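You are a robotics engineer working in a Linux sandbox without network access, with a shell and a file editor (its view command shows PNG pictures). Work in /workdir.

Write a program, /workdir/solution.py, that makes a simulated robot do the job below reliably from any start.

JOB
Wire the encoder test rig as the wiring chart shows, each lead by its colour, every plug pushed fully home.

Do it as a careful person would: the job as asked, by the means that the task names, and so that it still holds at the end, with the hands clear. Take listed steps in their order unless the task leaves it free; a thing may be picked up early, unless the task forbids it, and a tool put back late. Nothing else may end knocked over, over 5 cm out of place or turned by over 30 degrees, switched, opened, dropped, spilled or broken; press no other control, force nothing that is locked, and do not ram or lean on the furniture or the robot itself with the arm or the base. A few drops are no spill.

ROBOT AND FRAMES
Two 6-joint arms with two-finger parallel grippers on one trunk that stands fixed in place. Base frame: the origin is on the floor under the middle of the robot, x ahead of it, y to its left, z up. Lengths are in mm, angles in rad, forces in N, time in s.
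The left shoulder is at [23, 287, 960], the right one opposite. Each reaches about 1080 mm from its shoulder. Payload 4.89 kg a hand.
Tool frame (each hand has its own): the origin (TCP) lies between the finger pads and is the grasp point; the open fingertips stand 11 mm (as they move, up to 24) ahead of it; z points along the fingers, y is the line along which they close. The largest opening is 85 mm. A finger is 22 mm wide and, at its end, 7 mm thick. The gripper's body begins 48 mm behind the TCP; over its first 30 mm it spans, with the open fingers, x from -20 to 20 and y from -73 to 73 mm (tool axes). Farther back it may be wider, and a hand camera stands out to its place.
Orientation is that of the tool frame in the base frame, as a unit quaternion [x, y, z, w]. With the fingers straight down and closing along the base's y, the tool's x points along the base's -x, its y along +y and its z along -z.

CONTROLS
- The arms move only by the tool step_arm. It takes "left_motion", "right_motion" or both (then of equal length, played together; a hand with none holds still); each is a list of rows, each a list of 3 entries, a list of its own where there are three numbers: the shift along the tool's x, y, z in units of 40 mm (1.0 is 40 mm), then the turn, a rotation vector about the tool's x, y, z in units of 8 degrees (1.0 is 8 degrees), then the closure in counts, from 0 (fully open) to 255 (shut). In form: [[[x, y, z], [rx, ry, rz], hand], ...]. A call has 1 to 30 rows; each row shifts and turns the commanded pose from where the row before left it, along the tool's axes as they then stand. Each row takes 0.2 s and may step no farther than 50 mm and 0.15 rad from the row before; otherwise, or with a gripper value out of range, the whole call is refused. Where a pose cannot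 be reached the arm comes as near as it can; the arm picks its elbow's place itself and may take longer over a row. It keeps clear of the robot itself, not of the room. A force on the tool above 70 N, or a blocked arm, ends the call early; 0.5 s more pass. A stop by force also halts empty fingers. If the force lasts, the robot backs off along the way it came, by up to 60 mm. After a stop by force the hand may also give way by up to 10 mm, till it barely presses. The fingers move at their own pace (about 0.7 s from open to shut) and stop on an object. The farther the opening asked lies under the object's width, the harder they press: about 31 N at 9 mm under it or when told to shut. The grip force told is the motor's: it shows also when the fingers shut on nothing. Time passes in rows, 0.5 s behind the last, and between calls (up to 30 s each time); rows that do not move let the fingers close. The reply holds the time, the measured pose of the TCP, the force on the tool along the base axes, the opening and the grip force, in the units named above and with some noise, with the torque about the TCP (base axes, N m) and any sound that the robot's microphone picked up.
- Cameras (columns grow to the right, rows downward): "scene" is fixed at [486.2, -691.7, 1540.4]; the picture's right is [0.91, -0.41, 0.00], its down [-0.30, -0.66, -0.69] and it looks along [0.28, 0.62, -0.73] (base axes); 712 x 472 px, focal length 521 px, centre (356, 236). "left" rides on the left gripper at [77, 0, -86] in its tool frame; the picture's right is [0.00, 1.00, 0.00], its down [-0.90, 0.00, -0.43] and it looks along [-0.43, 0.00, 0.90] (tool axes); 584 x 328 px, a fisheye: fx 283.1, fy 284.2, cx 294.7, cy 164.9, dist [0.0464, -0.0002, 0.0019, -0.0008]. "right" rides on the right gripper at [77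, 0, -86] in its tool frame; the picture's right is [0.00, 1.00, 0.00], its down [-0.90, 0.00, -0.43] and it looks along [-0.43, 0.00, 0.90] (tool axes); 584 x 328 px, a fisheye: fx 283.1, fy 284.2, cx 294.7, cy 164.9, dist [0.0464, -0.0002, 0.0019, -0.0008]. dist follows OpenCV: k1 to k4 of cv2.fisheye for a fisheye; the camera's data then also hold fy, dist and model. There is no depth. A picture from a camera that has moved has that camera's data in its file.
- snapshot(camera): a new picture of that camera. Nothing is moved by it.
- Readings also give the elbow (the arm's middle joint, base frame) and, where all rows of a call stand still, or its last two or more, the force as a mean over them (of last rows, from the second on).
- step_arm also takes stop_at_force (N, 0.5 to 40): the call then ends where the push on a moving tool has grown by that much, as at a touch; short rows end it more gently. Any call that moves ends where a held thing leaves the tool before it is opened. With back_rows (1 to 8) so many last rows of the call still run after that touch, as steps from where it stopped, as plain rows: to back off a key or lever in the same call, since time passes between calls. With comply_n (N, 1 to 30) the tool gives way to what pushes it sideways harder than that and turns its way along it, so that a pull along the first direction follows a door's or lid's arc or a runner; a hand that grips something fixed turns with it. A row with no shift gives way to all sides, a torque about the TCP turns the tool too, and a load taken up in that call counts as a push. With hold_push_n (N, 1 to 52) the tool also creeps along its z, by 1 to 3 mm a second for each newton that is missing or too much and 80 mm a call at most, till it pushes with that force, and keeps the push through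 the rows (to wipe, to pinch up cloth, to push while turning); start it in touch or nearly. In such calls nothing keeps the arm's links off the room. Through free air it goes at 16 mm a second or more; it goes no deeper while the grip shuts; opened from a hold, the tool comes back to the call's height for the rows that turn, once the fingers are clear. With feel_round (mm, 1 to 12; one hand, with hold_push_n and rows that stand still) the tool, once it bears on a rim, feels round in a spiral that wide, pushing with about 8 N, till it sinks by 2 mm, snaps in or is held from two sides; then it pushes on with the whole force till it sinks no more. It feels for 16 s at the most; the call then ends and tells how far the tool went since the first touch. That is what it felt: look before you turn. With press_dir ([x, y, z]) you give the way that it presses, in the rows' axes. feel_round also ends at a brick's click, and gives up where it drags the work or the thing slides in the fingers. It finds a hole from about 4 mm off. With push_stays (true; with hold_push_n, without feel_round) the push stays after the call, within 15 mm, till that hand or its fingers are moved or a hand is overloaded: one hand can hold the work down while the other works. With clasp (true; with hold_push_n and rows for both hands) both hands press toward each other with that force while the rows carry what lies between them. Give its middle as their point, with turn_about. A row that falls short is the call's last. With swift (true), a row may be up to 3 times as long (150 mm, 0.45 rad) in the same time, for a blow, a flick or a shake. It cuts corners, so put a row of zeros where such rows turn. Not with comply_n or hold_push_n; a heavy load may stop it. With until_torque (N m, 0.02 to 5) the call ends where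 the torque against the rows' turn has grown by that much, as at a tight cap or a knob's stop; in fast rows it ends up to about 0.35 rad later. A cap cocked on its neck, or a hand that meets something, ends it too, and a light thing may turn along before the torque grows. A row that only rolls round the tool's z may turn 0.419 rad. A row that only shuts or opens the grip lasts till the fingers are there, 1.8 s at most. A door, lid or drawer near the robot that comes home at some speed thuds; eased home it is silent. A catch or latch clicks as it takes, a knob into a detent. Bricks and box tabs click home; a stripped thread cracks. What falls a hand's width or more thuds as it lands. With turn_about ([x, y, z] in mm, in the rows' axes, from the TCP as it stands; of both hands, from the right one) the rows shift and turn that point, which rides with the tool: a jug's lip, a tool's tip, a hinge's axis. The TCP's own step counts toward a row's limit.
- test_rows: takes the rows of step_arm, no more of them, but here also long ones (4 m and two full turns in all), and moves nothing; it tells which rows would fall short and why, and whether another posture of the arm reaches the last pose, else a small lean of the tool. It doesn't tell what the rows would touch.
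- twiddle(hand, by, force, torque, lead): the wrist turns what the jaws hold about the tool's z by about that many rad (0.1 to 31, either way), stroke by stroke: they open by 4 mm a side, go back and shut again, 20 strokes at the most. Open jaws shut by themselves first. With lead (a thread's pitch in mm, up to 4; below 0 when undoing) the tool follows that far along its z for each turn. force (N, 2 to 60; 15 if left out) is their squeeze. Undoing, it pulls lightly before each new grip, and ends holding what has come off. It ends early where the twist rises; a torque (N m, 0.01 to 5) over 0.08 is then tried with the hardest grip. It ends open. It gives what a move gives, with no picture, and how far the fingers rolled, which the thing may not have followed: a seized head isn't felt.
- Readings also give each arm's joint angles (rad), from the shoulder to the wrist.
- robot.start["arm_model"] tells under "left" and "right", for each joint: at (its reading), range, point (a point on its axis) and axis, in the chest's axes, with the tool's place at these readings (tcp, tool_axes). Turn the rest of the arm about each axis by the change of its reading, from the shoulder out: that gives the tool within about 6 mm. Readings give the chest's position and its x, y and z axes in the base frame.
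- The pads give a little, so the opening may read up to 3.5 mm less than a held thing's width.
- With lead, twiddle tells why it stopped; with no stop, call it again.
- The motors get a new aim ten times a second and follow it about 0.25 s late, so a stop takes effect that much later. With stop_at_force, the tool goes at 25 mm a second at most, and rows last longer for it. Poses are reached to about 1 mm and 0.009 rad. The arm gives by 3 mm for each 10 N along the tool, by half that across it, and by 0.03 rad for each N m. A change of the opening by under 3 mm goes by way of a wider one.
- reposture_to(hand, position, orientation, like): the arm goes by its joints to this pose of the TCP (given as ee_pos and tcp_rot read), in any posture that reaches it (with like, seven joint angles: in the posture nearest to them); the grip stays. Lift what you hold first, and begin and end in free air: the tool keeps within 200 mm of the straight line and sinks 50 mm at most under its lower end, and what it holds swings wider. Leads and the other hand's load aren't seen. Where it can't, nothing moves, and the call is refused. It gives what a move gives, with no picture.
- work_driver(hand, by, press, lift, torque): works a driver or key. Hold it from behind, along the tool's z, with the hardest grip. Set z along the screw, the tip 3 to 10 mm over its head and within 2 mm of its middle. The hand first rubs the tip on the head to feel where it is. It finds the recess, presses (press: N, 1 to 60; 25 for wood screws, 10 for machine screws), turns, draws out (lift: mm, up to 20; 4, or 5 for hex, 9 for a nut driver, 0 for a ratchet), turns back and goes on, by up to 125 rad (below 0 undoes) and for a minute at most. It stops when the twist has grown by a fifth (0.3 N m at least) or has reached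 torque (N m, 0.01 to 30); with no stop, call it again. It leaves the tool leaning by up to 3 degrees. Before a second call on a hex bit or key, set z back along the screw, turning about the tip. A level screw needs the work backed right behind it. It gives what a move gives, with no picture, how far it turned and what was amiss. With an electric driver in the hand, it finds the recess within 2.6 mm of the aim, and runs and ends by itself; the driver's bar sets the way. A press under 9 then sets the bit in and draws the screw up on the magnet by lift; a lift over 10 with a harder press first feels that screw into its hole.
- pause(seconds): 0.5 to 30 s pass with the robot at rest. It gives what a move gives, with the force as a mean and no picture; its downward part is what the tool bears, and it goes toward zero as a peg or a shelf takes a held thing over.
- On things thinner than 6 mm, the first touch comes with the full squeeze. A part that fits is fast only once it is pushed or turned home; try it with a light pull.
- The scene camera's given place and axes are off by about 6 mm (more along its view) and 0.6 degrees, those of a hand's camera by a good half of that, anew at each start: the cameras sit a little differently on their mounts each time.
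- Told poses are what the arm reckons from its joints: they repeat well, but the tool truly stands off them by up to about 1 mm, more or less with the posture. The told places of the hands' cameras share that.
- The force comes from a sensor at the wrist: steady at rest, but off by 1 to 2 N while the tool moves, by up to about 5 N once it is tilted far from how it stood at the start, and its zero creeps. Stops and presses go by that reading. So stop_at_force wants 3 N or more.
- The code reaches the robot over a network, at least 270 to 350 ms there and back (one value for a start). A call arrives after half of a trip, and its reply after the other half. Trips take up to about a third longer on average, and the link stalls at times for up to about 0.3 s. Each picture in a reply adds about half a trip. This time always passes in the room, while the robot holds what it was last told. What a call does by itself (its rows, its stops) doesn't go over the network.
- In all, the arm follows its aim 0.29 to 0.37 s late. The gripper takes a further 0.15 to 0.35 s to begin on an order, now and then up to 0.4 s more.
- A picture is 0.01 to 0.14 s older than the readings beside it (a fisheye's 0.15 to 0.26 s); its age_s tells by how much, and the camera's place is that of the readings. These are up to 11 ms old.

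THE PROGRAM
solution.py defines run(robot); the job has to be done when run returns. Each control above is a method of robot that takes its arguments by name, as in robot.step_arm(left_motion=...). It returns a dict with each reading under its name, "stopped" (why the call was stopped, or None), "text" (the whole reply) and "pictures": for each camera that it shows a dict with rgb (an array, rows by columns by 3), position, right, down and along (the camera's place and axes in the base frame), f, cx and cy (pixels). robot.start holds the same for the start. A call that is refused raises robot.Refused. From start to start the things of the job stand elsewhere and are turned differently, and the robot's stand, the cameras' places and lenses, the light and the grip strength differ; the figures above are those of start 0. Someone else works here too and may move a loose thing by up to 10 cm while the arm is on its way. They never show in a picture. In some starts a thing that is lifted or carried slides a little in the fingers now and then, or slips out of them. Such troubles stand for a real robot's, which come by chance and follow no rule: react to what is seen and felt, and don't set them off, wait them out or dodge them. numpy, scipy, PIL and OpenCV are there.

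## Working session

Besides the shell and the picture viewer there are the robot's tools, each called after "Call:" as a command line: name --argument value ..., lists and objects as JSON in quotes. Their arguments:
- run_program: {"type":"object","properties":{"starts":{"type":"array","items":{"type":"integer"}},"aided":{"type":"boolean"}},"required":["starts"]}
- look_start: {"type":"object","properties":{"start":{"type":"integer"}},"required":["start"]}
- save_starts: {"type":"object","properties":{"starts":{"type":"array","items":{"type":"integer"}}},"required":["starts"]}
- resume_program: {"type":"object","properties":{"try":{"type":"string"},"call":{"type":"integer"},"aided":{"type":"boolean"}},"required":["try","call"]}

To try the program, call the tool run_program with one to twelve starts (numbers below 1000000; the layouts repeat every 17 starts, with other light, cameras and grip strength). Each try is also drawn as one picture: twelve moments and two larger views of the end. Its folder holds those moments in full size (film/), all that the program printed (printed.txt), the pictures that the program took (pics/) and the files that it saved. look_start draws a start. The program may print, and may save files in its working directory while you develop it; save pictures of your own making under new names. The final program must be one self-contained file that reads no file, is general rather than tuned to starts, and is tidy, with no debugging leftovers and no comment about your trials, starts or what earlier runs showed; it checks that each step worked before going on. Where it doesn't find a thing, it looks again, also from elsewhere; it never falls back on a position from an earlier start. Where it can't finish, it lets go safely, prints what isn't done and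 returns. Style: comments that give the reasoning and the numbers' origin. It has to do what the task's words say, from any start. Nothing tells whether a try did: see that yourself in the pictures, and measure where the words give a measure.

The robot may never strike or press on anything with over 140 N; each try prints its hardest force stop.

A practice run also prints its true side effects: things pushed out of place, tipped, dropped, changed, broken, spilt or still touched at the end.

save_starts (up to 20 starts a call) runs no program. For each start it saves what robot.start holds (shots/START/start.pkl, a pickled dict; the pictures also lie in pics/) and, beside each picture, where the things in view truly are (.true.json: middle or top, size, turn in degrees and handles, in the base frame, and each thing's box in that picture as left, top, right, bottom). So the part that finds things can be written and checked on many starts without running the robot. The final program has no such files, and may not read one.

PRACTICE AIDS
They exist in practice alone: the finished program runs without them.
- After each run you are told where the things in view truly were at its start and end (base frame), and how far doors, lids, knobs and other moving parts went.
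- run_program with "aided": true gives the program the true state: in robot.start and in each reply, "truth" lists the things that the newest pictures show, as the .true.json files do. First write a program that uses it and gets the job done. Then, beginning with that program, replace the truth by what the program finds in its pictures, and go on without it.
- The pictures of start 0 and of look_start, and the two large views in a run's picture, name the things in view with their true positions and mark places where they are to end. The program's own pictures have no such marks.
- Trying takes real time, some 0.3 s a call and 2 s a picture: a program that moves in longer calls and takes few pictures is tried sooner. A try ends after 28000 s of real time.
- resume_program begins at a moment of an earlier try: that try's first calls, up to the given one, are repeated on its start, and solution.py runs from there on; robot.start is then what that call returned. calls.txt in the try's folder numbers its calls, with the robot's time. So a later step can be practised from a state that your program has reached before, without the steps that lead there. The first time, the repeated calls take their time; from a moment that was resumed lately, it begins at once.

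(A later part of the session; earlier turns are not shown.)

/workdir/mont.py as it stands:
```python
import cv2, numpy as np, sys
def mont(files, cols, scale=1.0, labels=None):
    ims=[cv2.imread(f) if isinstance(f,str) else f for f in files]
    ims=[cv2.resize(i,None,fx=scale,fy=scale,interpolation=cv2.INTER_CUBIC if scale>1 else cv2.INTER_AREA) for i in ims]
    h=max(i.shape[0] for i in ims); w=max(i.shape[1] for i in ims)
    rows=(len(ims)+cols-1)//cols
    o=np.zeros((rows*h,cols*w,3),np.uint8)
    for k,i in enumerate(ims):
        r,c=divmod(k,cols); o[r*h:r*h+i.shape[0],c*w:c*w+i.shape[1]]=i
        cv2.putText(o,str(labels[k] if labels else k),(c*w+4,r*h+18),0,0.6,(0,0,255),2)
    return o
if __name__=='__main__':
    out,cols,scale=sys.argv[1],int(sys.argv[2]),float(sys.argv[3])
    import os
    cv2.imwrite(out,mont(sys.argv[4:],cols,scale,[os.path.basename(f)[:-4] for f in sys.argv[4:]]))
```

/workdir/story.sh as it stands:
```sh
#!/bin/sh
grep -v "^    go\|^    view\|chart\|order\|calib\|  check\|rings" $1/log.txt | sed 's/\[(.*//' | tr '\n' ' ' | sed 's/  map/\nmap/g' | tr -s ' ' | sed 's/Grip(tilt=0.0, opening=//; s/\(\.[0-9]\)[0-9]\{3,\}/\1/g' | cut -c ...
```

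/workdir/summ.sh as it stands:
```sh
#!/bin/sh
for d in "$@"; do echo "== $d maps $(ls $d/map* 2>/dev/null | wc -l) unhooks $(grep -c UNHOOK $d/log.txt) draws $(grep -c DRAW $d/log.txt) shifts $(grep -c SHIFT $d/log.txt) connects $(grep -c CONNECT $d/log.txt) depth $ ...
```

Call:
run_program --starts '[8500,8501,8502,8503,8504,8505,8506,8509,8511,8514,8515,8516]'

```text
start 8500: the program ran to its end; ended at 864 s after 397 calls; force stops 0; side effects: none; picture: runs/018_start8500/film.png
truly, at the start (base frame, mm): yellow test lead middle [660.0, 254.0, 742.0]; yellow test plug middle [767.0, 256.0, 746.0], turned -112.0 degrees; yellow test plug middle [736.0, 178.0, 746.0], turned -112.0 degrees; red test lead middle [684.0, 86.0, 742.0]; red test plug middle [781.0, 131.0, 746.0], turned -85.0 degrees; red test plug middle [784.0, 48.0, 746.0], turned -91.0 degrees; green test lead middle [686.0, 75.0, 744.0]; green test plug middle [791.0, 91.0, 746.0], turned -102.0 degrees; green test plug middle [776.0, 19.0, 746.0], turned -102.0 degrees; black test lead middle [663.0, -69.0, 742.0]; black test plug middle [766.0, -37.0, 746.0], turned -96.0 degrees; black test plug middle [757.0, -121.0, 746.0], turned -96.0 degrees; white test lead middle [690.0, -190.0, 742.0]; white test plug middle [797.0, -192.0, 746.0], turned -114.0 degrees; white test plug middle [763.0, -269.0, 746.0], turned -114.0 degrees; blue test lead middle [638.0, -371.0, 742.0]
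truly, at the end (base frame, mm): yellow test lead middle [791.0, 108.0, 757.0]; yellow test plug middle [878.0, 205.0, 772.0], turned -91.0 degrees; yellow test plug middle [878.0, 11.0, 772.0], turned -90.0 degrees; red test lead middle [783.0, 198.0, 756.0]; red test plug middle [878.0, 255.0, 772.0], turned -91.0 degrees; red test plug middle [878.0, 140.0, 772.0], turned -89.0 degrees; green test lead middle [788.0, -144.0, 756.0]; green test plug middle [878.0, -60.0, 772.0], turned -91.0 degrees; green test plug middle [879.0, -228.0, 772.0], turned -90.0 degrees; black test lead middle [781.0, 21.0, 756.0]; black test plug middle [878.0, 69.0, 772.0], turned -91.0 degrees; black test plug middle [878.0, -24.0, 772.0], turned -91.0 degrees; white test lead middle [788.0, -216.0, 755.0]; white test plug middle [878.0, -133.0, 772.0], turned -90.0 degrees; white test plug middle [879.0, -299.0, 772.0], turned -91.0 degrees; blue test lead middle [787.0, -180.0, 758.0]
All twelve plugs are home.

start 8501: the program ran to its end; ended at 973 s after 447 calls; force stops 0; side effects: none; picture: runs/018_start8501/film.png
truly, at the start (base frame, mm): yellow test lead middle [593.0, 395.0, 742.0]; yellow test plug middle [689.0, 441.0, 746.0], turned -88.0 degrees; yellow test plug middle [693.0, 357.0, 746.0], turned -88.0 degrees; red test lead middle [491.0, 287.0, 742.0]; red test plug middle [595.0, 311.0, 746.0], turned -100.0 degrees; red test plug middle [580.0, 229.0, 746.0], turned -100.0 degrees; green test lead middle [537.0, 175.0, 742.0]; green test plug middle [644.0, 178.0, 746.0], turned -111.0 degrees; green test plug middle [614.0, 100.0, 746.0], turned -111.0 degrees; black test lead middle [579.0, -103.0, 742.0]; black test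 plug middle [674.0, -53.0, 746.0], turned -85.0 degrees; black test plug middle [681.0, -136.0, 746.0], turned -85.0 degrees; white test lead middle [508.0, -17.0, 743.0]; white test plug middle [614.0, -3.0, 746.0], turned -105.0 degrees; white test plug middle [592.0, -84.0, 747.0], turned -106.0 degrees; blue test lead middle [464.0, -203.0, 742.0]
truly, at the end (base frame, mm): yellow test lead middle [641.0, 208.0, 759.0]; yellow test plug middle [728.0, 304.0, 772.0], turned -90.0 degrees; yellow test plug middle [728.0, 111.0, 772.0], turned -89.0 degrees; red test lead middle [633.0, 298.0, 756.0]; red test plug middle [728.0, 354.0, 772.0], turned -91.0 degrees; red test plug middle [728.0, 240.0, 772.0], turned -91.0 degrees; green test lead middle [637.0, -44.0, 757.0]; green test plug middle [728.0, 39.0, 772.0], turned -90.0 degrees; green test plug middle [728.0, -128.0, 772.0], turned -90.0 degrees; black test lead middle [632.0, 119.0, 756.0]; black test plug middle [728.0, 168.0, 772.0], turned -90.0 degrees; black test plug middle [728.0, 75.0, 772.0], turned -89.0 degrees; white test lead middle [638.0, -117.0, 756.0]; white test plug middle [728.0, -33.0, 772.0], turned -91.0 degrees; white test plug middle [728.0, -200.0, 772.0], turned -90.0 degrees; blue test lead middle [637.0, -80.0, 756.0]
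All twelve plugs are home.

start 8502: the program ran to its end; ended at 1279 s after 590 calls; force stops 0; side effects: none; picture: runs/018_start8502/film.png
truly, at the start (base frame, mm): yellow test lead middle [589.0, 245.0, 742.0]; yellow test plug middle [662.0, 324.0, 746.0], turned -66.0 degrees; yellow test plug middle [697.0, 247.0, 746.0], turned -66.0 degrees; red test lead middle [628.0, 53.0, 742.0]; red test plug middle [706.0, 117.0, 746.0], turned -82.0 degrees; red test plug middle [740.0, 36.0, 746.0], turned -77.0 degrees; green test lead middle [615.0, 41.0, 743.0]; green test plug middle [715.0, 83.0, 746.0], turned -86.0 degrees; green test plug middle [713.0, -1.0, 746.0], turned -91.0 degrees; black test lead middle [632.0, -52.0, 742.0]; black test plug middle [739.0, -47.0, 746.0], turned -110.0 degrees; black test plug middle [710.0, -126.0, 746.0], turned -110.0 degrees; white test lead middle [616.0, -269.0, 742.0]; white test plug middle [691.0, -192.0, 746.0], turned -67.0 degrees; white test plug middle [724.0, -270.0, 746.0], turned -67.0 degrees; blue test lead middle [570.0, -318.0, 744.0]
truly, at the end (base frame, mm): yellow test lead middle [690.0, 108.0, 760.0]; yellow test plug middle [778.0, 204.0, 772.0], turned -90.0 degrees; yellow test plug middle [778.0, 11.0, 772.0], turned -90.0 degrees; red test lead middle [683.0, 197.0, 755.0]; red test plug middle [778.0, 254.0, 772.0], turned -90.0 degrees; red test plug middle [778.0, 140.0, 772.0], turned -91.0 degrees; green test lead middle [687.0, -142.0, 758.0]; green test plug middle [778.0, -61.0, 772.0], turned -90.0 degrees; green test plug middle [778.0, -228.0, 772.0], turned -91.0 degrees; black test lead middle [682.0, 22.0, 756.0]; black test plug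 middle [778.0, 68.0, 772.0], turned -91.0 degrees; black test plug middle [778.0, -25.0, 772.0], turned -91.0 degrees; white test lead middle [688.0, -216.0, 755.0]; white test plug middle [778.0, -133.0, 772.0], turned -90.0 degrees; white test plug middle [778.0, -300.0, 772.0], turned -91.0 degrees; blue test lead middle [687.0, -180.0, 756.0]
All twelve plugs are home.

start 8503: the program ran to its end; ended at 934 s after 431 calls; force stops 0; side effects: none; picture: runs/018_start8503/film.png
truly, at the start (base frame, mm): yellow test lead middle [742.0, 212.0, 742.0]; yellow test plug middle [840.0, 256.0, 746.0], turned -89.0 degrees; yellow test plug middle [841.0, 172.0, 746.0], turned -89.0 degrees; red test lead middle [646.0, 96.0, 742.0]; red test plug middle [754.0, 97.0, 746.0], turned -112.0 degrees; red test plug middle [722.0, 20.0, 746.0], turned -112.0 degrees; green test lead middle [713.0, -192.0, 745.0]; green test plug middle [789.0, -115.0, 746.0], turned -68.0 degrees; green test plug middle [820.0, -193.0, 746.0], turned -69.0 degrees; black test lead middle [717.0, -190.0, 743.0]; black test plug middle [819.0, -154.0, 746.0], turned -90.0 degrees; black test plug middle [813.0, -237.0, 746.0], turned -93.0 degrees; white test lead middle [675.0, -305.0, 742.0]; white test plug middle [780.0, -283.0, 746.0], turned -101.0 degrees; white test plug middle [764.0, -365.0, 746.0], turned -101.0 degrees; blue test lead middle [765.0, -543.0, 742.0]
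truly, at the end (base frame, mm): yellow test lead middle [791.0, 8.0, 759.0]; yellow test plug middle [878.0, 105.0, 772.0], turned -91.0 degrees; yellow test plug middle [878.0, -89.0, 772.0], turned -90.0 degrees; red test lead middle [783.0, 98.0, 756.0]; red test plug middle [878.0, 155.0, 772.0], turned -91.0 degrees; red test plug middle [878.0, 40.0, 772.0], turned -89.0 degrees; green test lead middle [788.0, -245.0, 755.0]; green test plug middle [878.0, -160.0, 772.0], turned -91.0 degrees; green test plug middle [879.0, -328.0, 772.0], turned -90.0 degrees; black test lead middle [782.0, -77.0, 755.0]; black test plug middle [878.0, -32.0, 772.0], turned -89.0 degrees; black test plug middle [878.0, -125.0, 772.0], turned -89.0 degrees; white test lead middle [787.0, -316.0, 756.0]; white test plug middle [878.0, -233.0, 772.0], turned -89.0 degrees; white test plug middle [879.0, -399.0, 772.0], turned -91.0 degrees; blue test lead middle [787.0, -281.0, 758.0]
All twelve plugs are home.

start 8504: the program ran to its end; ended at 959 s after 423 calls; force stops 0; side effects: none; picture: runs/018_start8504/film.png
truly, at the start (base frame, mm): yellow test lead middle [707.0, 249.0, 742.0]; yellow test plug middle [783.0, 324.0, 746.0], turned -68.0 degrees; yellow test plug middle [814.0, 246.0, 746.0], turned -68.0 degrees; red test lead middle [598.0, 135.0, 742.0]; red test plug middle [705.0, 129.0, 746.0], turned -117.0 degrees; red test plug middle [667.0, 54.0, 746.0], turned -117.0 degrees; green test lead middle [646.0, 16.0, 744.0]; green test plug middle [738.0, 49.0, 746.0], turned -86.0 degrees; green test plug middle [744.0, -35.0, 746.0], turned -86.0 degrees; black test lead middle [659.0, -99.0, 742.0]; black test plug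 middle [764.0, -119.0, 746.0], turned -124.0 degrees; black test plug middle [717.0, -189.0, 746.0], turned -124.0 degrees; white test lead middle [698.0, -246.0, 742.0]; white test plug middle [798.0, -205.0, 746.0], turned -90.0 degrees; white test plug middle [797.0, -289.0, 746.0], turned -90.0 degrees; blue test lead middle [766.0, -473.0, 742.0]
truly, at the end (base frame, mm): yellow test lead middle [740.0, 59.0, 759.0]; yellow test plug middle [828.0, 154.0, 772.0], turned -91.0 degrees; yellow test plug middle [828.0, -39.0, 772.0], turned -91.0 degrees; red test lead middle [733.0, 148.0, 756.0]; red test plug middle [828.0, 204.0, 772.0], turned -90.0 degrees; red test plug middle [828.0, 90.0, 772.0], turned -91.0 degrees; green test lead middle [740.0, -185.0, 757.0]; green test plug middle [828.0, -111.0, 772.0], turned -90.0 degrees; green test plug middle [828.0, -278.0, 772.0], turned -91.0 degrees; black test lead middle [732.0, -27.0, 755.0]; black test plug middle [828.0, 18.0, 772.0], turned -91.0 degrees; black test plug middle [828.0, -75.0, 772.0], turned -91.0 degrees; white test lead middle [738.0, -267.0, 755.0]; white test plug middle [828.0, -183.0, 772.0], turned -89.0 degrees; white test plug middle [828.0, -350.0, 772.0], turned -90.0 degrees; blue test lead middle [737.0, -233.0, 757.0]
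All twelve plugs are home.

start 8505: the program ran to its end; ended at 983 s after 446 calls; force stops 0; side effects: none; picture: runs/018_start8505/film.png
truly, at the start (base frame, mm): yellow test lead middle [725.0, 236.0, 742.0]; yellow test plug middle [831.0, 253.0, 746.0], turned -104.0 degrees; yellow test plug middle [811.0, 172.0, 746.0], turned -104.0 degrees; red test lead middle [730.0, 84.0, 743.0]; red test plug middle [825.0, 133.0, 746.0], turned -84.0 degrees; red test plug middle [833.0, 54.0, 746.0], turned -89.0 degrees; green test lead middle [722.0, 14.0, 744.0]; green test plug middle [823.0, -13.0, 746.0], turned -126.0 degrees; green test plug middle [783.0, -73.0, 746.0], turned -126.0 degrees; black test lead middle [704.0, -119.0, 742.0]; black test plug middle [807.0, -146.0, 746.0], turned -127.0 degrees; black test plug middle [756.0, -213.0, 746.0], turned -127.0 degrees; white test lead middle [738.0, -286.0, 742.0]; white test plug middle [827.0, -226.0, 746.0], turned -79.0 degrees; white test plug middle [843.0, -308.0, 746.0], turned -79.0 degrees; blue test lead middle [755.0, -495.0, 742.0]
truly, at the end (base frame, mm): yellow test lead middle [790.0, 7.0, 760.0]; yellow test plug middle [878.0, 104.0, 772.0], turned -89.0 degrees; yellow test plug middle [878.0, -89.0, 772.0], turned -90.0 degrees; red test lead middle [783.0, 96.0, 756.0]; red test plug middle [878.0, 154.0, 772.0], turned -91.0 degrees; red test plug middle [878.0, 40.0, 772.0], turned -89.0 degrees; green test lead middle [787.0, -244.0, 756.0]; green test plug middle [878.0, -161.0, 772.0], turned -91.0 degrees; green test plug middle [878.0, -328.0, 772.0], turned -91.0 degrees; black test lead middle [782.0, -77.0, 755.0]; black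 test plug middle [878.0, -32.0, 772.0], turned -90.0 degrees; black test plug middle [878.0, -125.0, 772.0], turned -91.0 degrees; white test lead middle [788.0, -316.0, 756.0]; white test plug middle [878.0, -233.0, 772.0], turned -91.0 degrees; white test plug middle [878.0, -400.0, 772.0], turned -91.0 degrees; blue test lead middle [787.0, -280.0, 758.0]
All twelve plugs are home.

start 8506: the program ran to its end; ended at 924 s after 426 calls; force stops 0; side effects: none; picture: runs/018_start8506/film.png
truly, at the start (base frame, mm): yellow test lead middle [705.0, 195.0, 742.0]; yellow test plug middle [797.0, 249.0, 746.0], turned -83.0 degrees; yellow test plug middle [808.0, 166.0, 746.0], turned -83.0 degrees; red test lead middle [643.0, 63.0, 744.0]; red test plug middle [732.0, 124.0, 746.0], turned -77.0 degrees; red test plug middle [746.0, 44.0, 746.0], turned -81.0 degrees; green test lead middle [714.0, 51.0, 742.0]; green test plug middle [821.0, 62.0, 746.0], turned -107.0 degrees; green test plug middle [796.0, -19.0, 746.0], turned -106.0 degrees; black test lead middle [708.0, -118.0, 742.0]; black test plug middle [799.0, -62.0, 746.0], turned -81.0 degrees; black test plug middle [812.0, -145.0, 746.0], turned -81.0 degrees; white test lead middle [736.0, -226.0, 742.0]; white test plug middle [837.0, -190.0, 746.0], turned -93.0 degrees; white test plug middle [832.0, -274.0, 746.0], turned -93.0 degrees; blue test lead middle [756.0, -423.0, 742.0]
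truly, at the end (base frame, mm): yellow test lead middle [792.0, 108.0, 755.0]; yellow test plug middle [878.0, 204.0, 772.0], turned -90.0 degrees; yellow test plug middle [878.0, 11.0, 772.0], turned -90.0 degrees; red test lead middle [783.0, 203.0, 756.0]; red test plug middle [878.0, 255.0, 772.0], turned -91.0 degrees; red test plug middle [878.0, 140.0, 772.0], turned -89.0 degrees; green test lead middle [787.0, -144.0, 756.0]; green test plug middle [878.0, -61.0, 772.0], turned -90.0 degrees; green test plug middle [878.0, -227.0, 772.0], turned -91.0 degrees; black test lead middle [782.0, 23.0, 756.0]; black test plug middle [878.0, 68.0, 772.0], turned -90.0 degrees; black test plug middle [878.0, -24.0, 772.0], turned -91.0 degrees; white test lead middle [787.0, -216.0, 755.0]; white test plug middle [878.0, -133.0, 772.0], turned -89.0 degrees; white test plug middle [878.0, -299.0, 772.0], turned -91.0 degrees; blue test lead middle [787.0, -179.0, 758.0]
All twelve plugs are home.

start 8509: the program ran to its end; ended at 1047 s after 460 calls; force stops 0; side effects: none; picture: runs/018_start8509/film.png
truly, at the start (base frame, mm): yellow test lead middle [636.0, 386.0, 742.0]; yellow test plug middle [743.0, 378.0, 746.0], turned -118.0 degrees; yellow test plug middle [704.0, 303.0, 746.0], turned -118.0 degrees; red test lead middle [637.0, 227.0, 742.0]; red test plug middle [744.0, 226.0, 746.0], turned -114.0 degrees; red test plug middle [710.0, 149.0, 746.0], turned -114.0 degrees; green test lead middle [587.0, 65.0, 742.0]; green test plug middle [692.0, 86.0, 746.0], turned -102.0 degrees; green test plug middle [675.0, 3.0, 746.0], turned -102.0 degrees; black test lead middle [640.0, -210.0, 742.0]; black test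 plug middle [715.0, -144.0, 746.0], turned -74.0 degrees; black test plug middle [738.0, -224.0, 746.0], turned -74.0 degrees; white test lead middle [515.0, -113.0, 742.0]; white test plug middle [622.0, -113.0, 746.0], turned -113.0 degrees; white test plug middle [589.0, -190.0, 746.0], turned -113.0 degrees; blue test lead middle [561.0, -368.0, 742.0]
truly, at the end (base frame, mm): yellow test lead middle [691.0, 109.0, 758.0]; yellow test plug middle [778.0, 204.0, 772.0], turned -90.0 degrees; yellow test plug middle [778.0, 11.0, 772.0], turned -91.0 degrees; red test lead middle [683.0, 197.0, 755.0]; red test plug middle [778.0, 254.0, 772.0], turned -91.0 degrees; red test plug middle [778.0, 140.0, 772.0], turned -89.0 degrees; green test lead middle [687.0, -145.0, 756.0]; green test plug middle [778.0, -61.0, 772.0], turned -90.0 degrees; green test plug middle [778.0, -228.0, 772.0], turned -91.0 degrees; black test lead middle [690.0, 21.0, 754.0]; black test plug middle [778.0, 68.0, 772.0], turned -91.0 degrees; black test plug middle [778.0, -25.0, 772.0], turned -91.0 degrees; white test lead middle [688.0, -216.0, 756.0]; white test plug middle [778.0, -133.0, 772.0], turned -91.0 degrees; white test plug middle [778.0, -300.0, 772.0], turned -91.0 degrees; blue test lead middle [687.0, -180.0, 758.0]
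All twelve plugs are home.

start 8511: the program ran to its end; ended at 948 s after 457 calls; force stops 0; side effects: none; picture: runs/018_start8511/film.png
truly, at the start (base frame, mm): yellow test lead middle [531.0, 330.0, 742.0]; yellow test plug middle [636.0, 353.0, 746.0], turned -101.0 degrees; yellow test plug middle [621.0, 270.0, 746.0], turned -101.0 degrees; red test lead middle [518.0, 112.0, 744.0]; red test plug middle [569.0, 206.0, 746.0], turned -52.0 degrees; red test plug middle [621.0, 141.0, 746.0], turned -52.0 degrees; green test lead middle [561.0, 64.0, 742.0]; green test plug middle [665.0, 92.0, 746.0], turned -98.0 degrees; green test plug middle [653.0, 9.0, 746.0], turned -98.0 degrees; black test lead middle [570.0, -185.0, 742.0]; black test plug middle [667.0, -139.0, 746.0], turned -88.0 degrees; black test plug middle [670.0, -223.0, 746.0], turned -88.0 degrees; white test lead middle [493.0, -104.0, 743.0]; white test plug middle [600.0, -110.0, 746.0], turned -116.0 degrees; white test plug middle [563.0, -185.0, 746.0], turned -117.0 degrees; blue test lead middle [532.0, -312.0, 742.0]
truly, at the end (base frame, mm): yellow test lead middle [641.0, 108.0, 759.0]; yellow test plug middle [728.0, 204.0, 772.0], turned -90.0 degrees; yellow test plug middle [728.0, 11.0, 772.0], turned -90.0 degrees; red test lead middle [633.0, 197.0, 755.0]; red test plug middle [728.0, 254.0, 772.0], turned -89.0 degrees; red test plug middle [728.0, 140.0, 772.0], turned -89.0 degrees; green test lead middle [637.0, -144.0, 757.0]; green test plug middle [728.0, -61.0, 772.0], turned -91.0 degrees; green test plug middle [728.0, -228.0, 772.0], turned -91.0 degrees; black test lead middle [632.0, 21.0, 756.0]; black test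 plug middle [728.0, 68.0, 772.0], turned -91.0 degrees; black test plug middle [728.0, -25.0, 772.0], turned -89.0 degrees; white test lead middle [638.0, -217.0, 755.0]; white test plug middle [728.0, -133.0, 772.0], turned -91.0 degrees; white test plug middle [728.0, -300.0, 772.0], turned -90.0 degrees; blue test lead middle [637.0, -181.0, 756.0]
All twelve plugs are home.

start 8514: the program ran to its end; ended at 1014 s after 465 calls; force stops 0; side effects: none; picture: runs/018_start8514/film.png
truly, at the start (base frame, mm): yellow test lead middle [634.0, 346.0, 742.0]; yellow test plug middle [732.0, 391.0, 746.0], turned -89.0 degrees; yellow test plug middle [734.0, 306.0, 746.0], turned -89.0 degrees; red test lead middle [648.0, 195.0, 744.0]; red test plug middle [734.0, 259.0, 746.0], turned -76.0 degrees; red test plug middle [754.0, 177.0, 746.0], turned -76.0 degrees; green test lead middle [627.0, 133.0, 743.0]; green test plug middle [734.0, 120.0, 746.0], turned -119.0 degrees; green test plug middle [692.0, 48.0, 746.0], turned -120.0 degrees; black test lead middle [665.0, -69.0, 742.0]; black test plug middle [746.0, 1.0, 746.0], turned -72.0 degrees; black test plug middle [772.0, -79.0, 746.0], turned -72.0 degrees; white test lead middle [680.0, -175.0, 742.0]; white test plug middle [785.0, -153.0, 746.0], turned -101.0 degrees; white test plug middle [768.0, -235.0, 746.0], turned -101.0 degrees; blue test lead middle [680.0, -376.0, 742.0]
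truly, at the end (base frame, mm): yellow test lead middle [741.0, 158.0, 759.0]; yellow test plug middle [828.0, 254.0, 772.0], turned -90.0 degrees; yellow test plug middle [828.0, 61.0, 772.0], turned -90.0 degrees; red test lead middle [733.0, 248.0, 756.0]; red test plug middle [828.0, 304.0, 772.0], turned -91.0 degrees; red test plug middle [828.0, 190.0, 772.0], turned -91.0 degrees; green test lead middle [738.0, -95.0, 756.0]; green test plug middle [828.0, -11.0, 772.0], turned -91.0 degrees; green test plug middle [828.0, -178.0, 772.0], turned -89.0 degrees; black test lead middle [732.0, 74.0, 756.0]; black test plug middle [828.0, 118.0, 772.0], turned -91.0 degrees; black test plug middle [828.0, 25.0, 772.0], turned -91.0 degrees; white test lead middle [738.0, -167.0, 755.0]; white test plug middle [828.0, -83.0, 772.0], turned -91.0 degrees; white test plug middle [828.0, -250.0, 772.0], turned -89.0 degrees; blue test lead middle [737.0, -129.0, 757.0]
All twelve plugs are home.

start 8515: the program ran to its end; ended at 988 s after 459 calls; force stops 0; side effects: none; picture: runs/018_start8515/film.png
truly, at the start (base frame, mm): yellow test lead middle [663.0, 230.0, 742.0]; yellow test plug middle [759.0, 278.0, 746.0], turned -87.0 degrees; yellow test plug middle [764.0, 194.0, 746.0], turned -87.0 degrees; red test lead middle [736.0, 41.0, 742.0]; red test plug middle [841.0, 60.0, 746.0], turned -103.0 degrees; red test plug middle [822.0, -22.0, 746.0], turned -103.0 degrees; green test lead middle [672.0, -5.0, 744.0]; green test plug middle [777.0, 16.0, 746.0], turned -101.0 degrees; green test plug middle [761.0, -65.0, 746.0], turned -101.0 degrees; black test lead middle [742.0, -123.0, 742.0]; black test plug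 middle [844.0, -89.0, 746.0], turned -95.0 degrees; black test plug middle [837.0, -173.0, 746.0], turned -95.0 degrees; white test lead middle [736.0, -247.0, 742.0]; white test plug middle [843.0, -246.0, 746.0], turned -113.0 degrees; white test plug middle [811.0, -323.0, 746.0], turned -113.0 degrees; blue test lead middle [607.0, -427.0, 741.0]
truly, at the end (base frame, mm): yellow test lead middle [791.0, 58.0, 757.0]; yellow test plug middle [878.0, 154.0, 772.0], turned -91.0 degrees; yellow test plug middle [878.0, -39.0, 772.0], turned -90.0 degrees; red test lead middle [783.0, 147.0, 756.0]; red test plug middle [878.0, 204.0, 772.0], turned -91.0 degrees; red test plug middle [878.0, 90.0, 772.0], turned -90.0 degrees; green test lead middle [787.0, -197.0, 756.0]; green test plug middle [878.0, -111.0, 772.0], turned -89.0 degrees; green test plug middle [878.0, -278.0, 772.0], turned -89.0 degrees; black test lead middle [782.0, -28.0, 755.0]; black test plug middle [878.0, 18.0, 772.0], turned -89.0 degrees; black test plug middle [878.0, -75.0, 772.0], turned -89.0 degrees; white test lead middle [788.0, -267.0, 755.0]; white test plug middle [878.0, -183.0, 772.0], turned -89.0 degrees; white test plug middle [878.0, -350.0, 772.0], turned -90.0 degrees; blue test lead middle [787.0, -231.0, 758.0]
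All twelve plugs are home.

start 8516: the program ran to its end; ended at 1439 s after 688 calls; force stops 0; side effects: none; picture: runs/018_start8516/film.png
truly, at the start (base frame, mm): yellow test lead middle [659.0, 442.0, 742.0]; yellow test plug middle [766.0, 433.0, 746.0], turned -118.0 degrees; yellow test plug middle [727.0, 359.0, 746.0], turned -118.0 degrees; red test lead middle [563.0, 156.0, 742.0]; red test plug middle [651.0, 218.0, 746.0], turned -78.0 degrees; red test plug middle [667.0, 139.0, 746.0], turned -75.0 degrees; green test lead middle [550.0, 104.0, 744.0]; green test plug middle [653.0, 86.0, 746.0], turned -122.0 degrees; green test plug middle [616.0, 18.0, 746.0], turned -125.0 degrees; black test lead middle [637.0, 48.0, 744.0]; black test plug middle [736.0, 102.0, 746.0], turned -117.0 degrees; black test plug middle [696.0, 29.0, 746.0], turned -118.0 degrees; white test lead middle [636.0, -93.0, 742.0]; white test plug middle [739.0, -64.0, 746.0], turned -97.0 degrees; white test plug middle [728.0, -147.0, 746.0], turned -97.0 degrees; blue test lead middle [581.0, -302.0, 742.0]
truly, at the end (base frame, mm): yellow test lead middle [691.0, 209.0, 757.0]; yellow test plug middle [778.0, 304.0, 772.0], turned -90.0 degrees; yellow test plug middle [778.0, 111.0, 772.0], turned -91.0 degrees; red test lead middle [687.0, 298.0, 755.0]; red test plug middle [778.0, 354.0, 772.0], turned -91.0 degrees; red test plug middle [778.0, 240.0, 772.0], turned -91.0 degrees; green test lead middle [687.0, -45.0, 756.0]; green test plug middle [778.0, 39.0, 772.0], turned -89.0 degrees; green test plug middle [778.0, -128.0, 772.0], turned -89.0 degrees; black test lead middle [709.0, 75.0, 756.0]; black test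 plug middle [778.0, 168.0, 772.0], turned -91.0 degrees; black test plug middle [778.0, 75.0, 772.0], turned -91.0 degrees; white test lead middle [688.0, -117.0, 755.0]; white test plug middle [778.0, -33.0, 772.0], turned -89.0 degrees; white test plug middle [778.0, -200.0, 772.0], turned -90.0 degrees; blue test lead middle [687.0, -80.0, 758.0]
All twelve plugs are home.
```

```bash
cd /workdir && cp -r src old/src_018 && ./summ.sh runs/018* 2>&1 | cut -c1-260
```

```text
== runs/018_start8500 maps 22 unhooks 0 draws 2 shifts 2 connects 12 depth 12 calib 2 press r-1.1 r-0.8 r-1.3 r-0.7 r-0.3 r-0.7 r-0.4 l-1.3 l-1.3 l-1.4 l-1.5 l-1.6 

== runs/018_start8501 maps 28 unhooks 0 draws 3 shifts 4 connects 12 depth 12 calib 2 press l-1.8 l-1.7 l-1.4 l-1.7 l-1.0 l-0.8 l-0.7 l-0.7 r-0.3 r-0.3 r0.1 r-0.3 

== runs/018_start8502 maps 43 unhooks 0 draws 11 shifts 8 connects 12 depth 12 calib 2 press l-1.9 l-1.9 l-1.9 l-1.5 l-1.7 r0.1 r0.1 r-0.1 r-0.1 r-0.2 r-0.1 r-0.1 
 BADGRIP 11.6; BADGRIP 11.2; BADGRIP 11.6;NUDGE red;NUDGE red; near 0.91 [-0.34 -0.36 -0.12] ['green']; near 0.92 [-0.18 1.49 0. ] ['green'];
== runs/018_start8503 maps 27 unhooks 1 draws 3 shifts 2 connects 12 depth 12 calib 2 press r0.1 r0.1 r0.2 r0.5 r-0.1 r0.5 r0.2 r0.3 r0.5 l-1.2 l-1.4 l-1.5 
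SEARCH blue 1; depth [12.21 -0.56 0.68] False; CAUGHT True [-0.1 0.1 -0.2];
== runs/018_start8504 maps 27 unhooks 0 draws 2 shifts 3 connects 12 depth 12 calib 2 press r-0.4 r-0.3 r-0.2 r-0.2 r0.2 r0.2 r0.1 r-0.0 l-0.9 l-0.9 l-0.6 l-0.7 
SEARCH blue 1;
== runs/018_start8505 maps 29 unhooks 1 draws 2 shifts 4 connects 12 depth 12 calib 2 press r-0.7 r-0.5 r-0.4 r-0.7 r-0.6 r-0.6 r-0.8 r-0.3 r-0.8 l-1.4 l-1.6 l-1.8 

== runs/018_start8506 maps 25 unhooks 0 draws 3 shifts 3 connects 12 depth 12 calib 2 press r-1.1 r-1.1 r-1.3 r-1.1 r-0.9 r-0.9 r-1.0 l-0.9 l-1.4 l-1.3 l-1.4 l-1.4 
 depth [13.5 0.44 0.21] False; CAUGHT True [-0.1 0.1 -0.1];
== runs/018_start8509 maps 28 unhooks 0 draws 3 shifts 5 connects 12 depth 12 calib 2 press l-1.3 l-1.4 l-1.2 l-1.0 l-1.2 r-0.8 r-0.5 r-1.1 r-0.4 r-0.0 r-0.3 r-0.3 
SEARCH black 1; depth [ 9.68 -0.05 0.5 ] False; CAUGHT True [-0.1 0.1 -0.2]; depth2 [10.08 -0.45 0.6 ] False; REGRIP depth2 [15.08 -0.45 0.6 ] 12.4 True;
== runs/018_start8511 maps 29 unhooks 0 draws 4 shifts 4 connects 12 depth 12 calib 2 press l-1.2 l-1.3 l-1.1 l-0.8 l-0.9 r-0.4 r-0.2 r-0.2 r-0.2 r0.1 r0.2 r0.1 

== runs/018_start8514 maps 30 unhooks 2 draws 3 shifts 3 connects 12 depth 12 calib 2 press r-0.5 r-0.2 r-0.1 r-0.3 r-0.0 r-0.0 l-1.1 l-1.4 l-1.7 l-1.6 l-1.9 l-1.9 
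SEARCH green 1;SEARCH green 2;
== runs/018_start8515 maps 27 unhooks 0 draws 2 shifts 6 connects 13 depth 12 calib 2 press r-0.7 r-0.7 r-0.5 r-0.6 r-0.6 r-0.6 r-0.7 r-0.6 l-0.4 l-0.2 l-0.3 l-0.6 
 depth [11.16 -0.25 0.45] False; CAUGHT True [-0.1 0.2 -0.1]; depth2 [11.46 -0.25 0.65] False; REGRIP depth2 [15.56 -0.35 0.55] 11.9 True; near 0.92 [ 0.22 -0.12 0.01] ['green'];
== runs/018_start8516 maps 46 unhooks 1 draws 8 shifts 17 connects 13 depth 12 calib 2 press r-0.2 r0.3 r0.3 r0.0 l-0.1 l-0.5 l-0.1 l-0.3 l-0.3 l-0.7 l-1.0 l-1.4 
 BADGRIP 17.6; near 0.91 [0. 0. 0.06] ['red'];
```

View /workdir/runs/018_start8516/film.png

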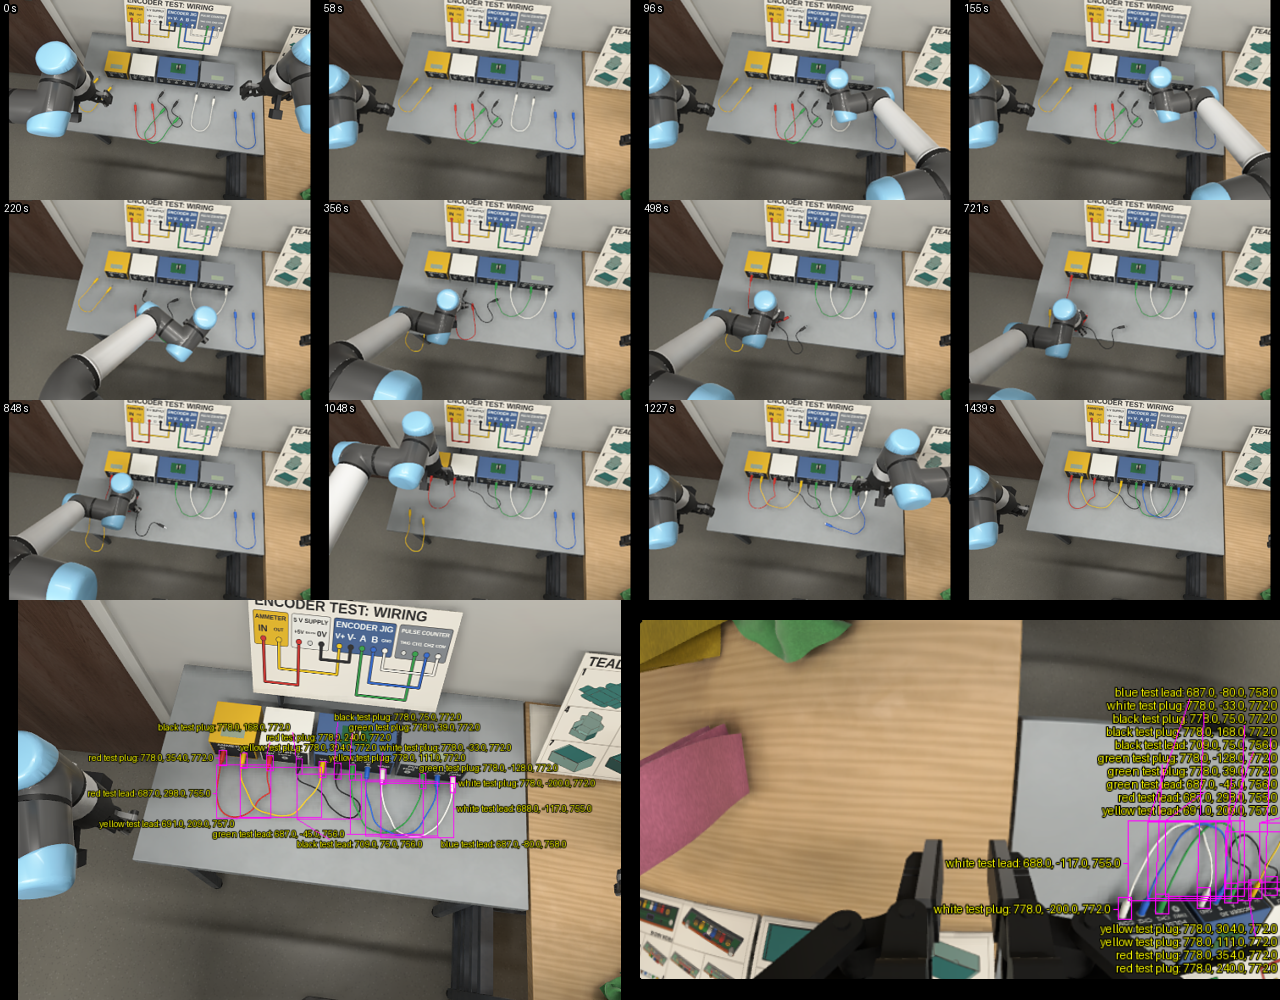

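```bash
cd /workdir && ./story.sh runs/018_start8516 150 | sed -n 1,140p
```

```text
touches [array([753.4 , 193. , 738.64]), array([753. , 163. , 738.64])] edge 284.0 touches [array([ 754.2 , -107.9 , 739.84]), array([754.2 , -27.8 , 
map 0 CONNECT white COM right [ 727.55 -146.72 -0.12] near 0.92 [-0.33 -0.81 -0.01] [] touch 0.3 depth [15.24 -0.37 0.15] True depth2 [15.34 -0.37 0.2
map 1 CONNECT white GND right [739.68 -64.83 0.27] near 0.92 [-0.16 -0.87 -0. ] [] touch 0.0 depth [15.67 -0.09 -0.2 ] True depth2 [15.77 -0.09 -0.1 ]
map 2 UNHOOK green [650.82 90.17 -0.56] from red pivot 156 (np.float64(8.9), array([655.56, 178.32, 0.04])) near 0.92 [-0.34 -3.36 -0.01] [] touch 0.1
map 3 SHIFT green [618.08 49.94 -0.36] to [580.22 -85.99 -0.66] wish [590.22 -85.99] 11.0, width=4.0) cost 1.0 near 0.88 [ 0. 0. -0.06] [] touch 0.26 
map 4 CONNECT green A left [643.97 163.14 0.66] near 0.93 [ 1.16 -0.93 -0.01] [] touch -0.1 depth [14.53 -0.03 -0.23] True depth2 [14.53 0.07 -0.23] T
map 5 CONNECT green CH1 right [583.65 -86.83 -1.36] near 0.92 [ 1.26 -0.37 0. ] [] touch -0.1 depth [13.5 -0.01 -0.06] True depth2 [13.6 -0.01 -0.06] 
map 6 
map 7 DRAW yellow [762.59 435.64 -0.47] k 29 by 174.0 -87.0 174.0 near 0.9 [0. 0. 0.12] [] touch 0.36 
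map 8 CONNECT red IN left [647.98 217.72 0.2 ] near 0.93 [1.27 0.08 0. ] [] touch 0.3 depth [15.98 0.17 -1.03] True depth2 [16.18 0.07 -0.93] True 
map 9 DRAW black [728.31 184.69 -0.25] k 29 by 143.0 28.6 132.2 near 0.87 [ 0.68 -0.74 0. ] [] touch 0.56 
map 10 DRAW black [623.6 160.91 -0.7 ] k 20 by 25.5 -12.7 25.5 near 0.88 [ 0.08 -0.49 -0.06] [] touch 0.56 
map 11 SHIFT red [599.76 133.67 -1.18] to [640.22 183.67 -0.42] wish [599.76 183.67] 11.0, width=4.0) cost 4.0 near 0.9 [ 0. 0. -0.06] [] touch 0.46 
map 12 DRAW black [628.86 196.06 -0.35] k 22 by 24.4 -12.2 24.4 near 0.87 [ 0.08 -0.49 0.06] [] touch 0.36 
map 13 SHIFT red [602.89 160.16 -0.96] to [610.22 220.16 -0.33] wish [602.89 210.16] 11.0, width=4.0) cost 3.2 near 0.92 [ 0. 0. -0.06] [] touch 0.46 
map 14 SHIFT red [602.36 210.48 -0.6 ] to [625.22 260.01 -0.23] wish [602.36 240.01] 11.0, width=4.0) cost 7.2 near 0.91 [ 0.47 0.18 -0.06] [] touch 0
map 15 SHIFT red [619.12 250.06 -0.5 ] to [625.22 230.01 -0.31] wish [619.12 240.01] 11.0, width=4.0) cost 7.1 near 0.93 [ 0. 0. -0.06] [] touch 0.36 
map 16 SHIFT red [623.58 225.31 -0.47] to [700.22 240.01 -0.28] wish [623.58 240.01] 11.0, width=4.0) cost 7.6 near 0.94 [ 0. 0. -0.12] [] touch 0.46 
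map 17 SHIFT red [695.33 229.65 -0.56] to [580.22 240.01 -0.28] wish [680.22 240.01] 11.0, width=4.0) cost 10.2 near 0.89 [0.39 0.32 0. ] [] touch 0.1
map 18 SHIFT red [583.29 243.93 -0.38] to [655.22 240.01 -0.28] wish [585.22 240.01] 11.0, width=4.0) cost 7.1 near 0.92 [ 0. 0. -0.12] [] touch 0.66 
map 19 DRAW red [646.85 227.54 -0.48] k 15 by 61.6 30.8 30.2 near 0.93 [ 0.45 -0.22 -0.06] [] touch 0.56 
map 20 SHIFT red [619.32 253.05 -0.31] to [625.22 230.01 -0.31] wish [619.32 240.01] 11.0, width=4.0) cost 5.9 near 0.91 [0. 0. 0.06] ['red'] 
map 21 DRAW red [619.26 253.16 -0.31] k 15 by 34.0 -17.0 30.0 near 0.94 [ 0.39 -0.31 -0.06] [] touch 0.46 
map 22 SHIFT red [593.63 255.19 -0.22] to [610.22 230.01 -0.31] wish [593.63 240.01] 11.0, width=4.0) cost 6.9 near 0.93 [ 0. 0. -0.06] [] touch 0.46 
map 23 CONNECT red +5V left [610.65 229.2 -0.39] near 0.93 [ 1.21 -0.31 0. ] [] touch 3.4 BADGRIP 17.6 
map 24 SHIFT red [610.93 229.24 -0.4 ] to [700.22 240.01 -0.28] wish [610.93 240.01] 11.0, width=4.0) cost 9.3 near 0.9 [-0.33 -0.37 0. ] [] touch 0.5
map 25 DRAW red [694.41 233.65 -0.35] k 14 by 109.1 43.6 30.0 near 0.91 [ 0.49 0.1 -0.12] [] touch 0.46 
map 26 SHIFT red [665.23 256.42 -0.09] to [685.22 230.01 -0.31] wish [665.23 240.01] 11.0, width=4.0) cost 5.8 near 0.9 [ 0. 0. -0.06] [] touch 0.56 
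map 27 SHIFT red [686.22 233.8 -0.25] to [700.22 210.01 -0.36] wish [680.22 240.01] 11.0, width=4.0) cost 11.1 near 0.9 [0.22 0.45 0.06] [] touch 0.56
map 28 DRAW red [703.85 219.4 -0.16] k 14 by 118.6 59.3 30.0 near 0.91 [ 0.48 0.14 -0.18] [] touch 0.56 
map 29 SHIFT red [670.93 237.09 -0.1 ] to [580.22 250.01 -0.26] wish [670.93 240.01] 11.0, width=4.0) cost 11.5 near 0.92 [ 0. 0. -0.12] [] touch 0.36
map 30 CONNECT red +5V left [575.98 245.19 -0.49] near 0.9 [ 1.65 -0.52 0. ] [] touch 0.4 depth [16.28 -0.04 -0.69] True depth2 [16.38 -0.14 -0.69] Tr
map 31 
map 32 CONNECT black V- left [577.53 89.69 -1.72] near 0.9 [ 0.22 -0.53 -0.01] [] touch 0.3 depth [14.18 0.23 -0.32] True depth2 [14.28 0.23 -0.32] Tr
map 33 SHIFT black [689.83 259.65 0.4 ] to [640.22 209.65 0.34] wish [680.22 209.65] 11.0, width=4.0) cost 4.2 near 0.84 [0. 0. 0.] [] touch 0.46 
map 34 CONNECT black 0V left [629.18 215.14 1.01] near 0.92 [ 0.31 -0.37 -0. ] [] touch 0.5 depth [14.91 -0.14 -0.54] True depth2 [14.91 -0.04 -0.54] 
map 35 
map 36 SHIFT yellow [565.43 355.9 0.29] to [595.22 178.51 -0.62] wish [590.22 178.51] 17.5, width=12.0) cost 0.5 near 0.93 [ 1.6 -0.43 -0.01] [] touch
map 37 CONNECT yellow OUT left [597.34 422.27 0.6 ] near 0.93 [ 1.72 -0.2 -0.01] [] touch 0.5 depth [16.13 0.43 -0.68] True depth2 [16.13 0.53 -0.78] 
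map 38 CONNECT yellow V+ left [597.92 178.6 -1.27] near 0.93 [ 0.13 -0.99 -0. ] [] touch 0.2 depth [15.33 0.03 -0.31] True depth2 [15.33 0.03 -0.31] T
map 39 
map 40 SHIFT blue [ 674.49 -252.26 0.07] to [595.22 -38.99 0.7 ] wish [590.22 -38.99] 17.5, width=12.0) cost 0.5 near 0.93 [0.48 0.17 0.01] [] touch 0
map 41 CONNECT blue CH2 right [ 665.38 -306.24 -0.78] near 0.93 [-0.04 -0.02 0. ] [] touch 0.0 depth [14.37 0.55 0.14] True depth2 [14.37 0.45 0.04] T
map 42 CONNECT blue B right [597.29 -37.89 1.28] near 0.93 [ 0.7 -0.19 -0.01] [] touch 0.2 depth [15. 0.24 -0.45] True depth2 [15.1 0.34 -0.35] True 
map 43 [] press COM right proud -0.16 z -0.33 10.5 press CH2 right proud 0.31 z -0.95 8.4 press CH1 right proud 0.28 z 0.13 8.4 press GND right proud 
map 44 [] 
map 45 [] 
```

```bash
cd /workdir && sed -n 296,330p src/c_job.py; cat seq.py; cat story.sh
```

```text
    def find_hooks(self, colours, leads):
        hooks = []
        for plug, other in itertools.permutations(sum(leads.values(), []), 2):
            if (plug.colour in other.under and other.colour in plug.under and {plug.colour, other.colour} & set(colours)
                    and plug.free and self.clears_boxes(self.easy(plug.pose), BY_BODY)):
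                pivot, below = min(steps[0] for steps in plug.covered.values()), other.covered[plug.colour]
                gaps = np.linalg.norm(plug.path[:max(pivot - 20, 0), None] - other.path[below], axis=-1)
                for i, k in np.argwhere(gaps < 3)[:1]:
                    own, strand = plug.direction(i), other.direction(below[k])
                    side = np.sign(own @ strand) * np.sign(own[0] * strand[1] - own[1] * strand[0])
                    hooks.append((plug, other.colour, pivot, side))
        return sorted(hooks, key=lambda hook: hook[2])

    def unhooked(self, plug, other, pivot, side, leads):
        crowding, strand = self.crowding(plug.colour), self.sheet.spread(self.sheet.sure[other], 4)
        centre = plug.path[pivot]
        arm = np.vstack([placed(plug.pose, OUTLINE), plug.path[:int(0.7 * pivot)]]) - centre
        options = []
        for angle in side * np.arange(0.2, 1.3, 0.05):
            pose = np.r_[placed(np.r_[centre, angle], plug.pose[:2] - centre), plug.pose[2] + angle]
            if (self.sheet.at(strand, placed(np.r_[centre, angle], arm.T)).max() < 0.5 and self.depth(pose) > 45
                    and all(np.linalg.norm(pose[:2] - p.pose[:2]) > 28 for p in leads[plug.colour])):
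                options.append((crowding(pose) + 15 * abs(angle), pose))
        dbg('UNHOOK', plug.colour, plug.pose, 'from', other, 'pivot', pivot, min(options, key=lambda o: o[0]) if options else None)  #DBG
        return min(options, key=lambda o: o[0])[1] if options else None

    def draw_back(self, plug, leads):
        colour = plug.colour
        plugs, pinches = leads[colour], self.pinches(plug)
        if not pinches:
            return self.shift(plug, leads, plug.y, pinching=False)
        best = 29 if len(plugs) == 2 else max([3, *plug.under.values()]) + 4
        k = min(pinches, key=lambda k: abs(k - best))
        moved = plugs if k >= 20 else [plug]
import sys,cv2,glob,os
from mont import mont
out,run,y0,y1,cols=sys.argv[1],sys.argv[2],int(sys.argv[3]),int(sys.argv[4]),int(sys.argv[5])
ks=[]
for a in sys.argv[6:]:
    ks+=list(range(int(a.split('-')[0]),int(a.split('-')[-1])+1))
ks=[k for k in ks if os.path.exists(f'{run}/map{k:02d}.jpg')]
sc=min(1.0,1900/cols/(y1-y0))
cv2.imwrite(out,mont([cv2.imread(f'{run}/map{k:02d}.jpg')[:290,y0:y1] for k in ks],cols,sc,ks))
#!/bin/sh
grep -v "^    go\|^    view\|chart\|order\|calib\|  check\|rings" $1/log.txt | sed 's/\[(.*//' | tr '\n' ' ' | sed 's/  map/\nmap/g' | tr -s ' ' | sed 's/Grip(tilt=0.0, opening=//; s/\(\.[0-9]\)[0-9]\{3,\}/\1/g' | cut -c1-${2:-260}
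```

```bash
cd /workdir && python3 seq.py v/a.png runs/018_start8516 130 600 4 6-25 && python3 seq.py v/b.png runs/018_start8516 130 600 4 26-37
```

```text
(no output)
```

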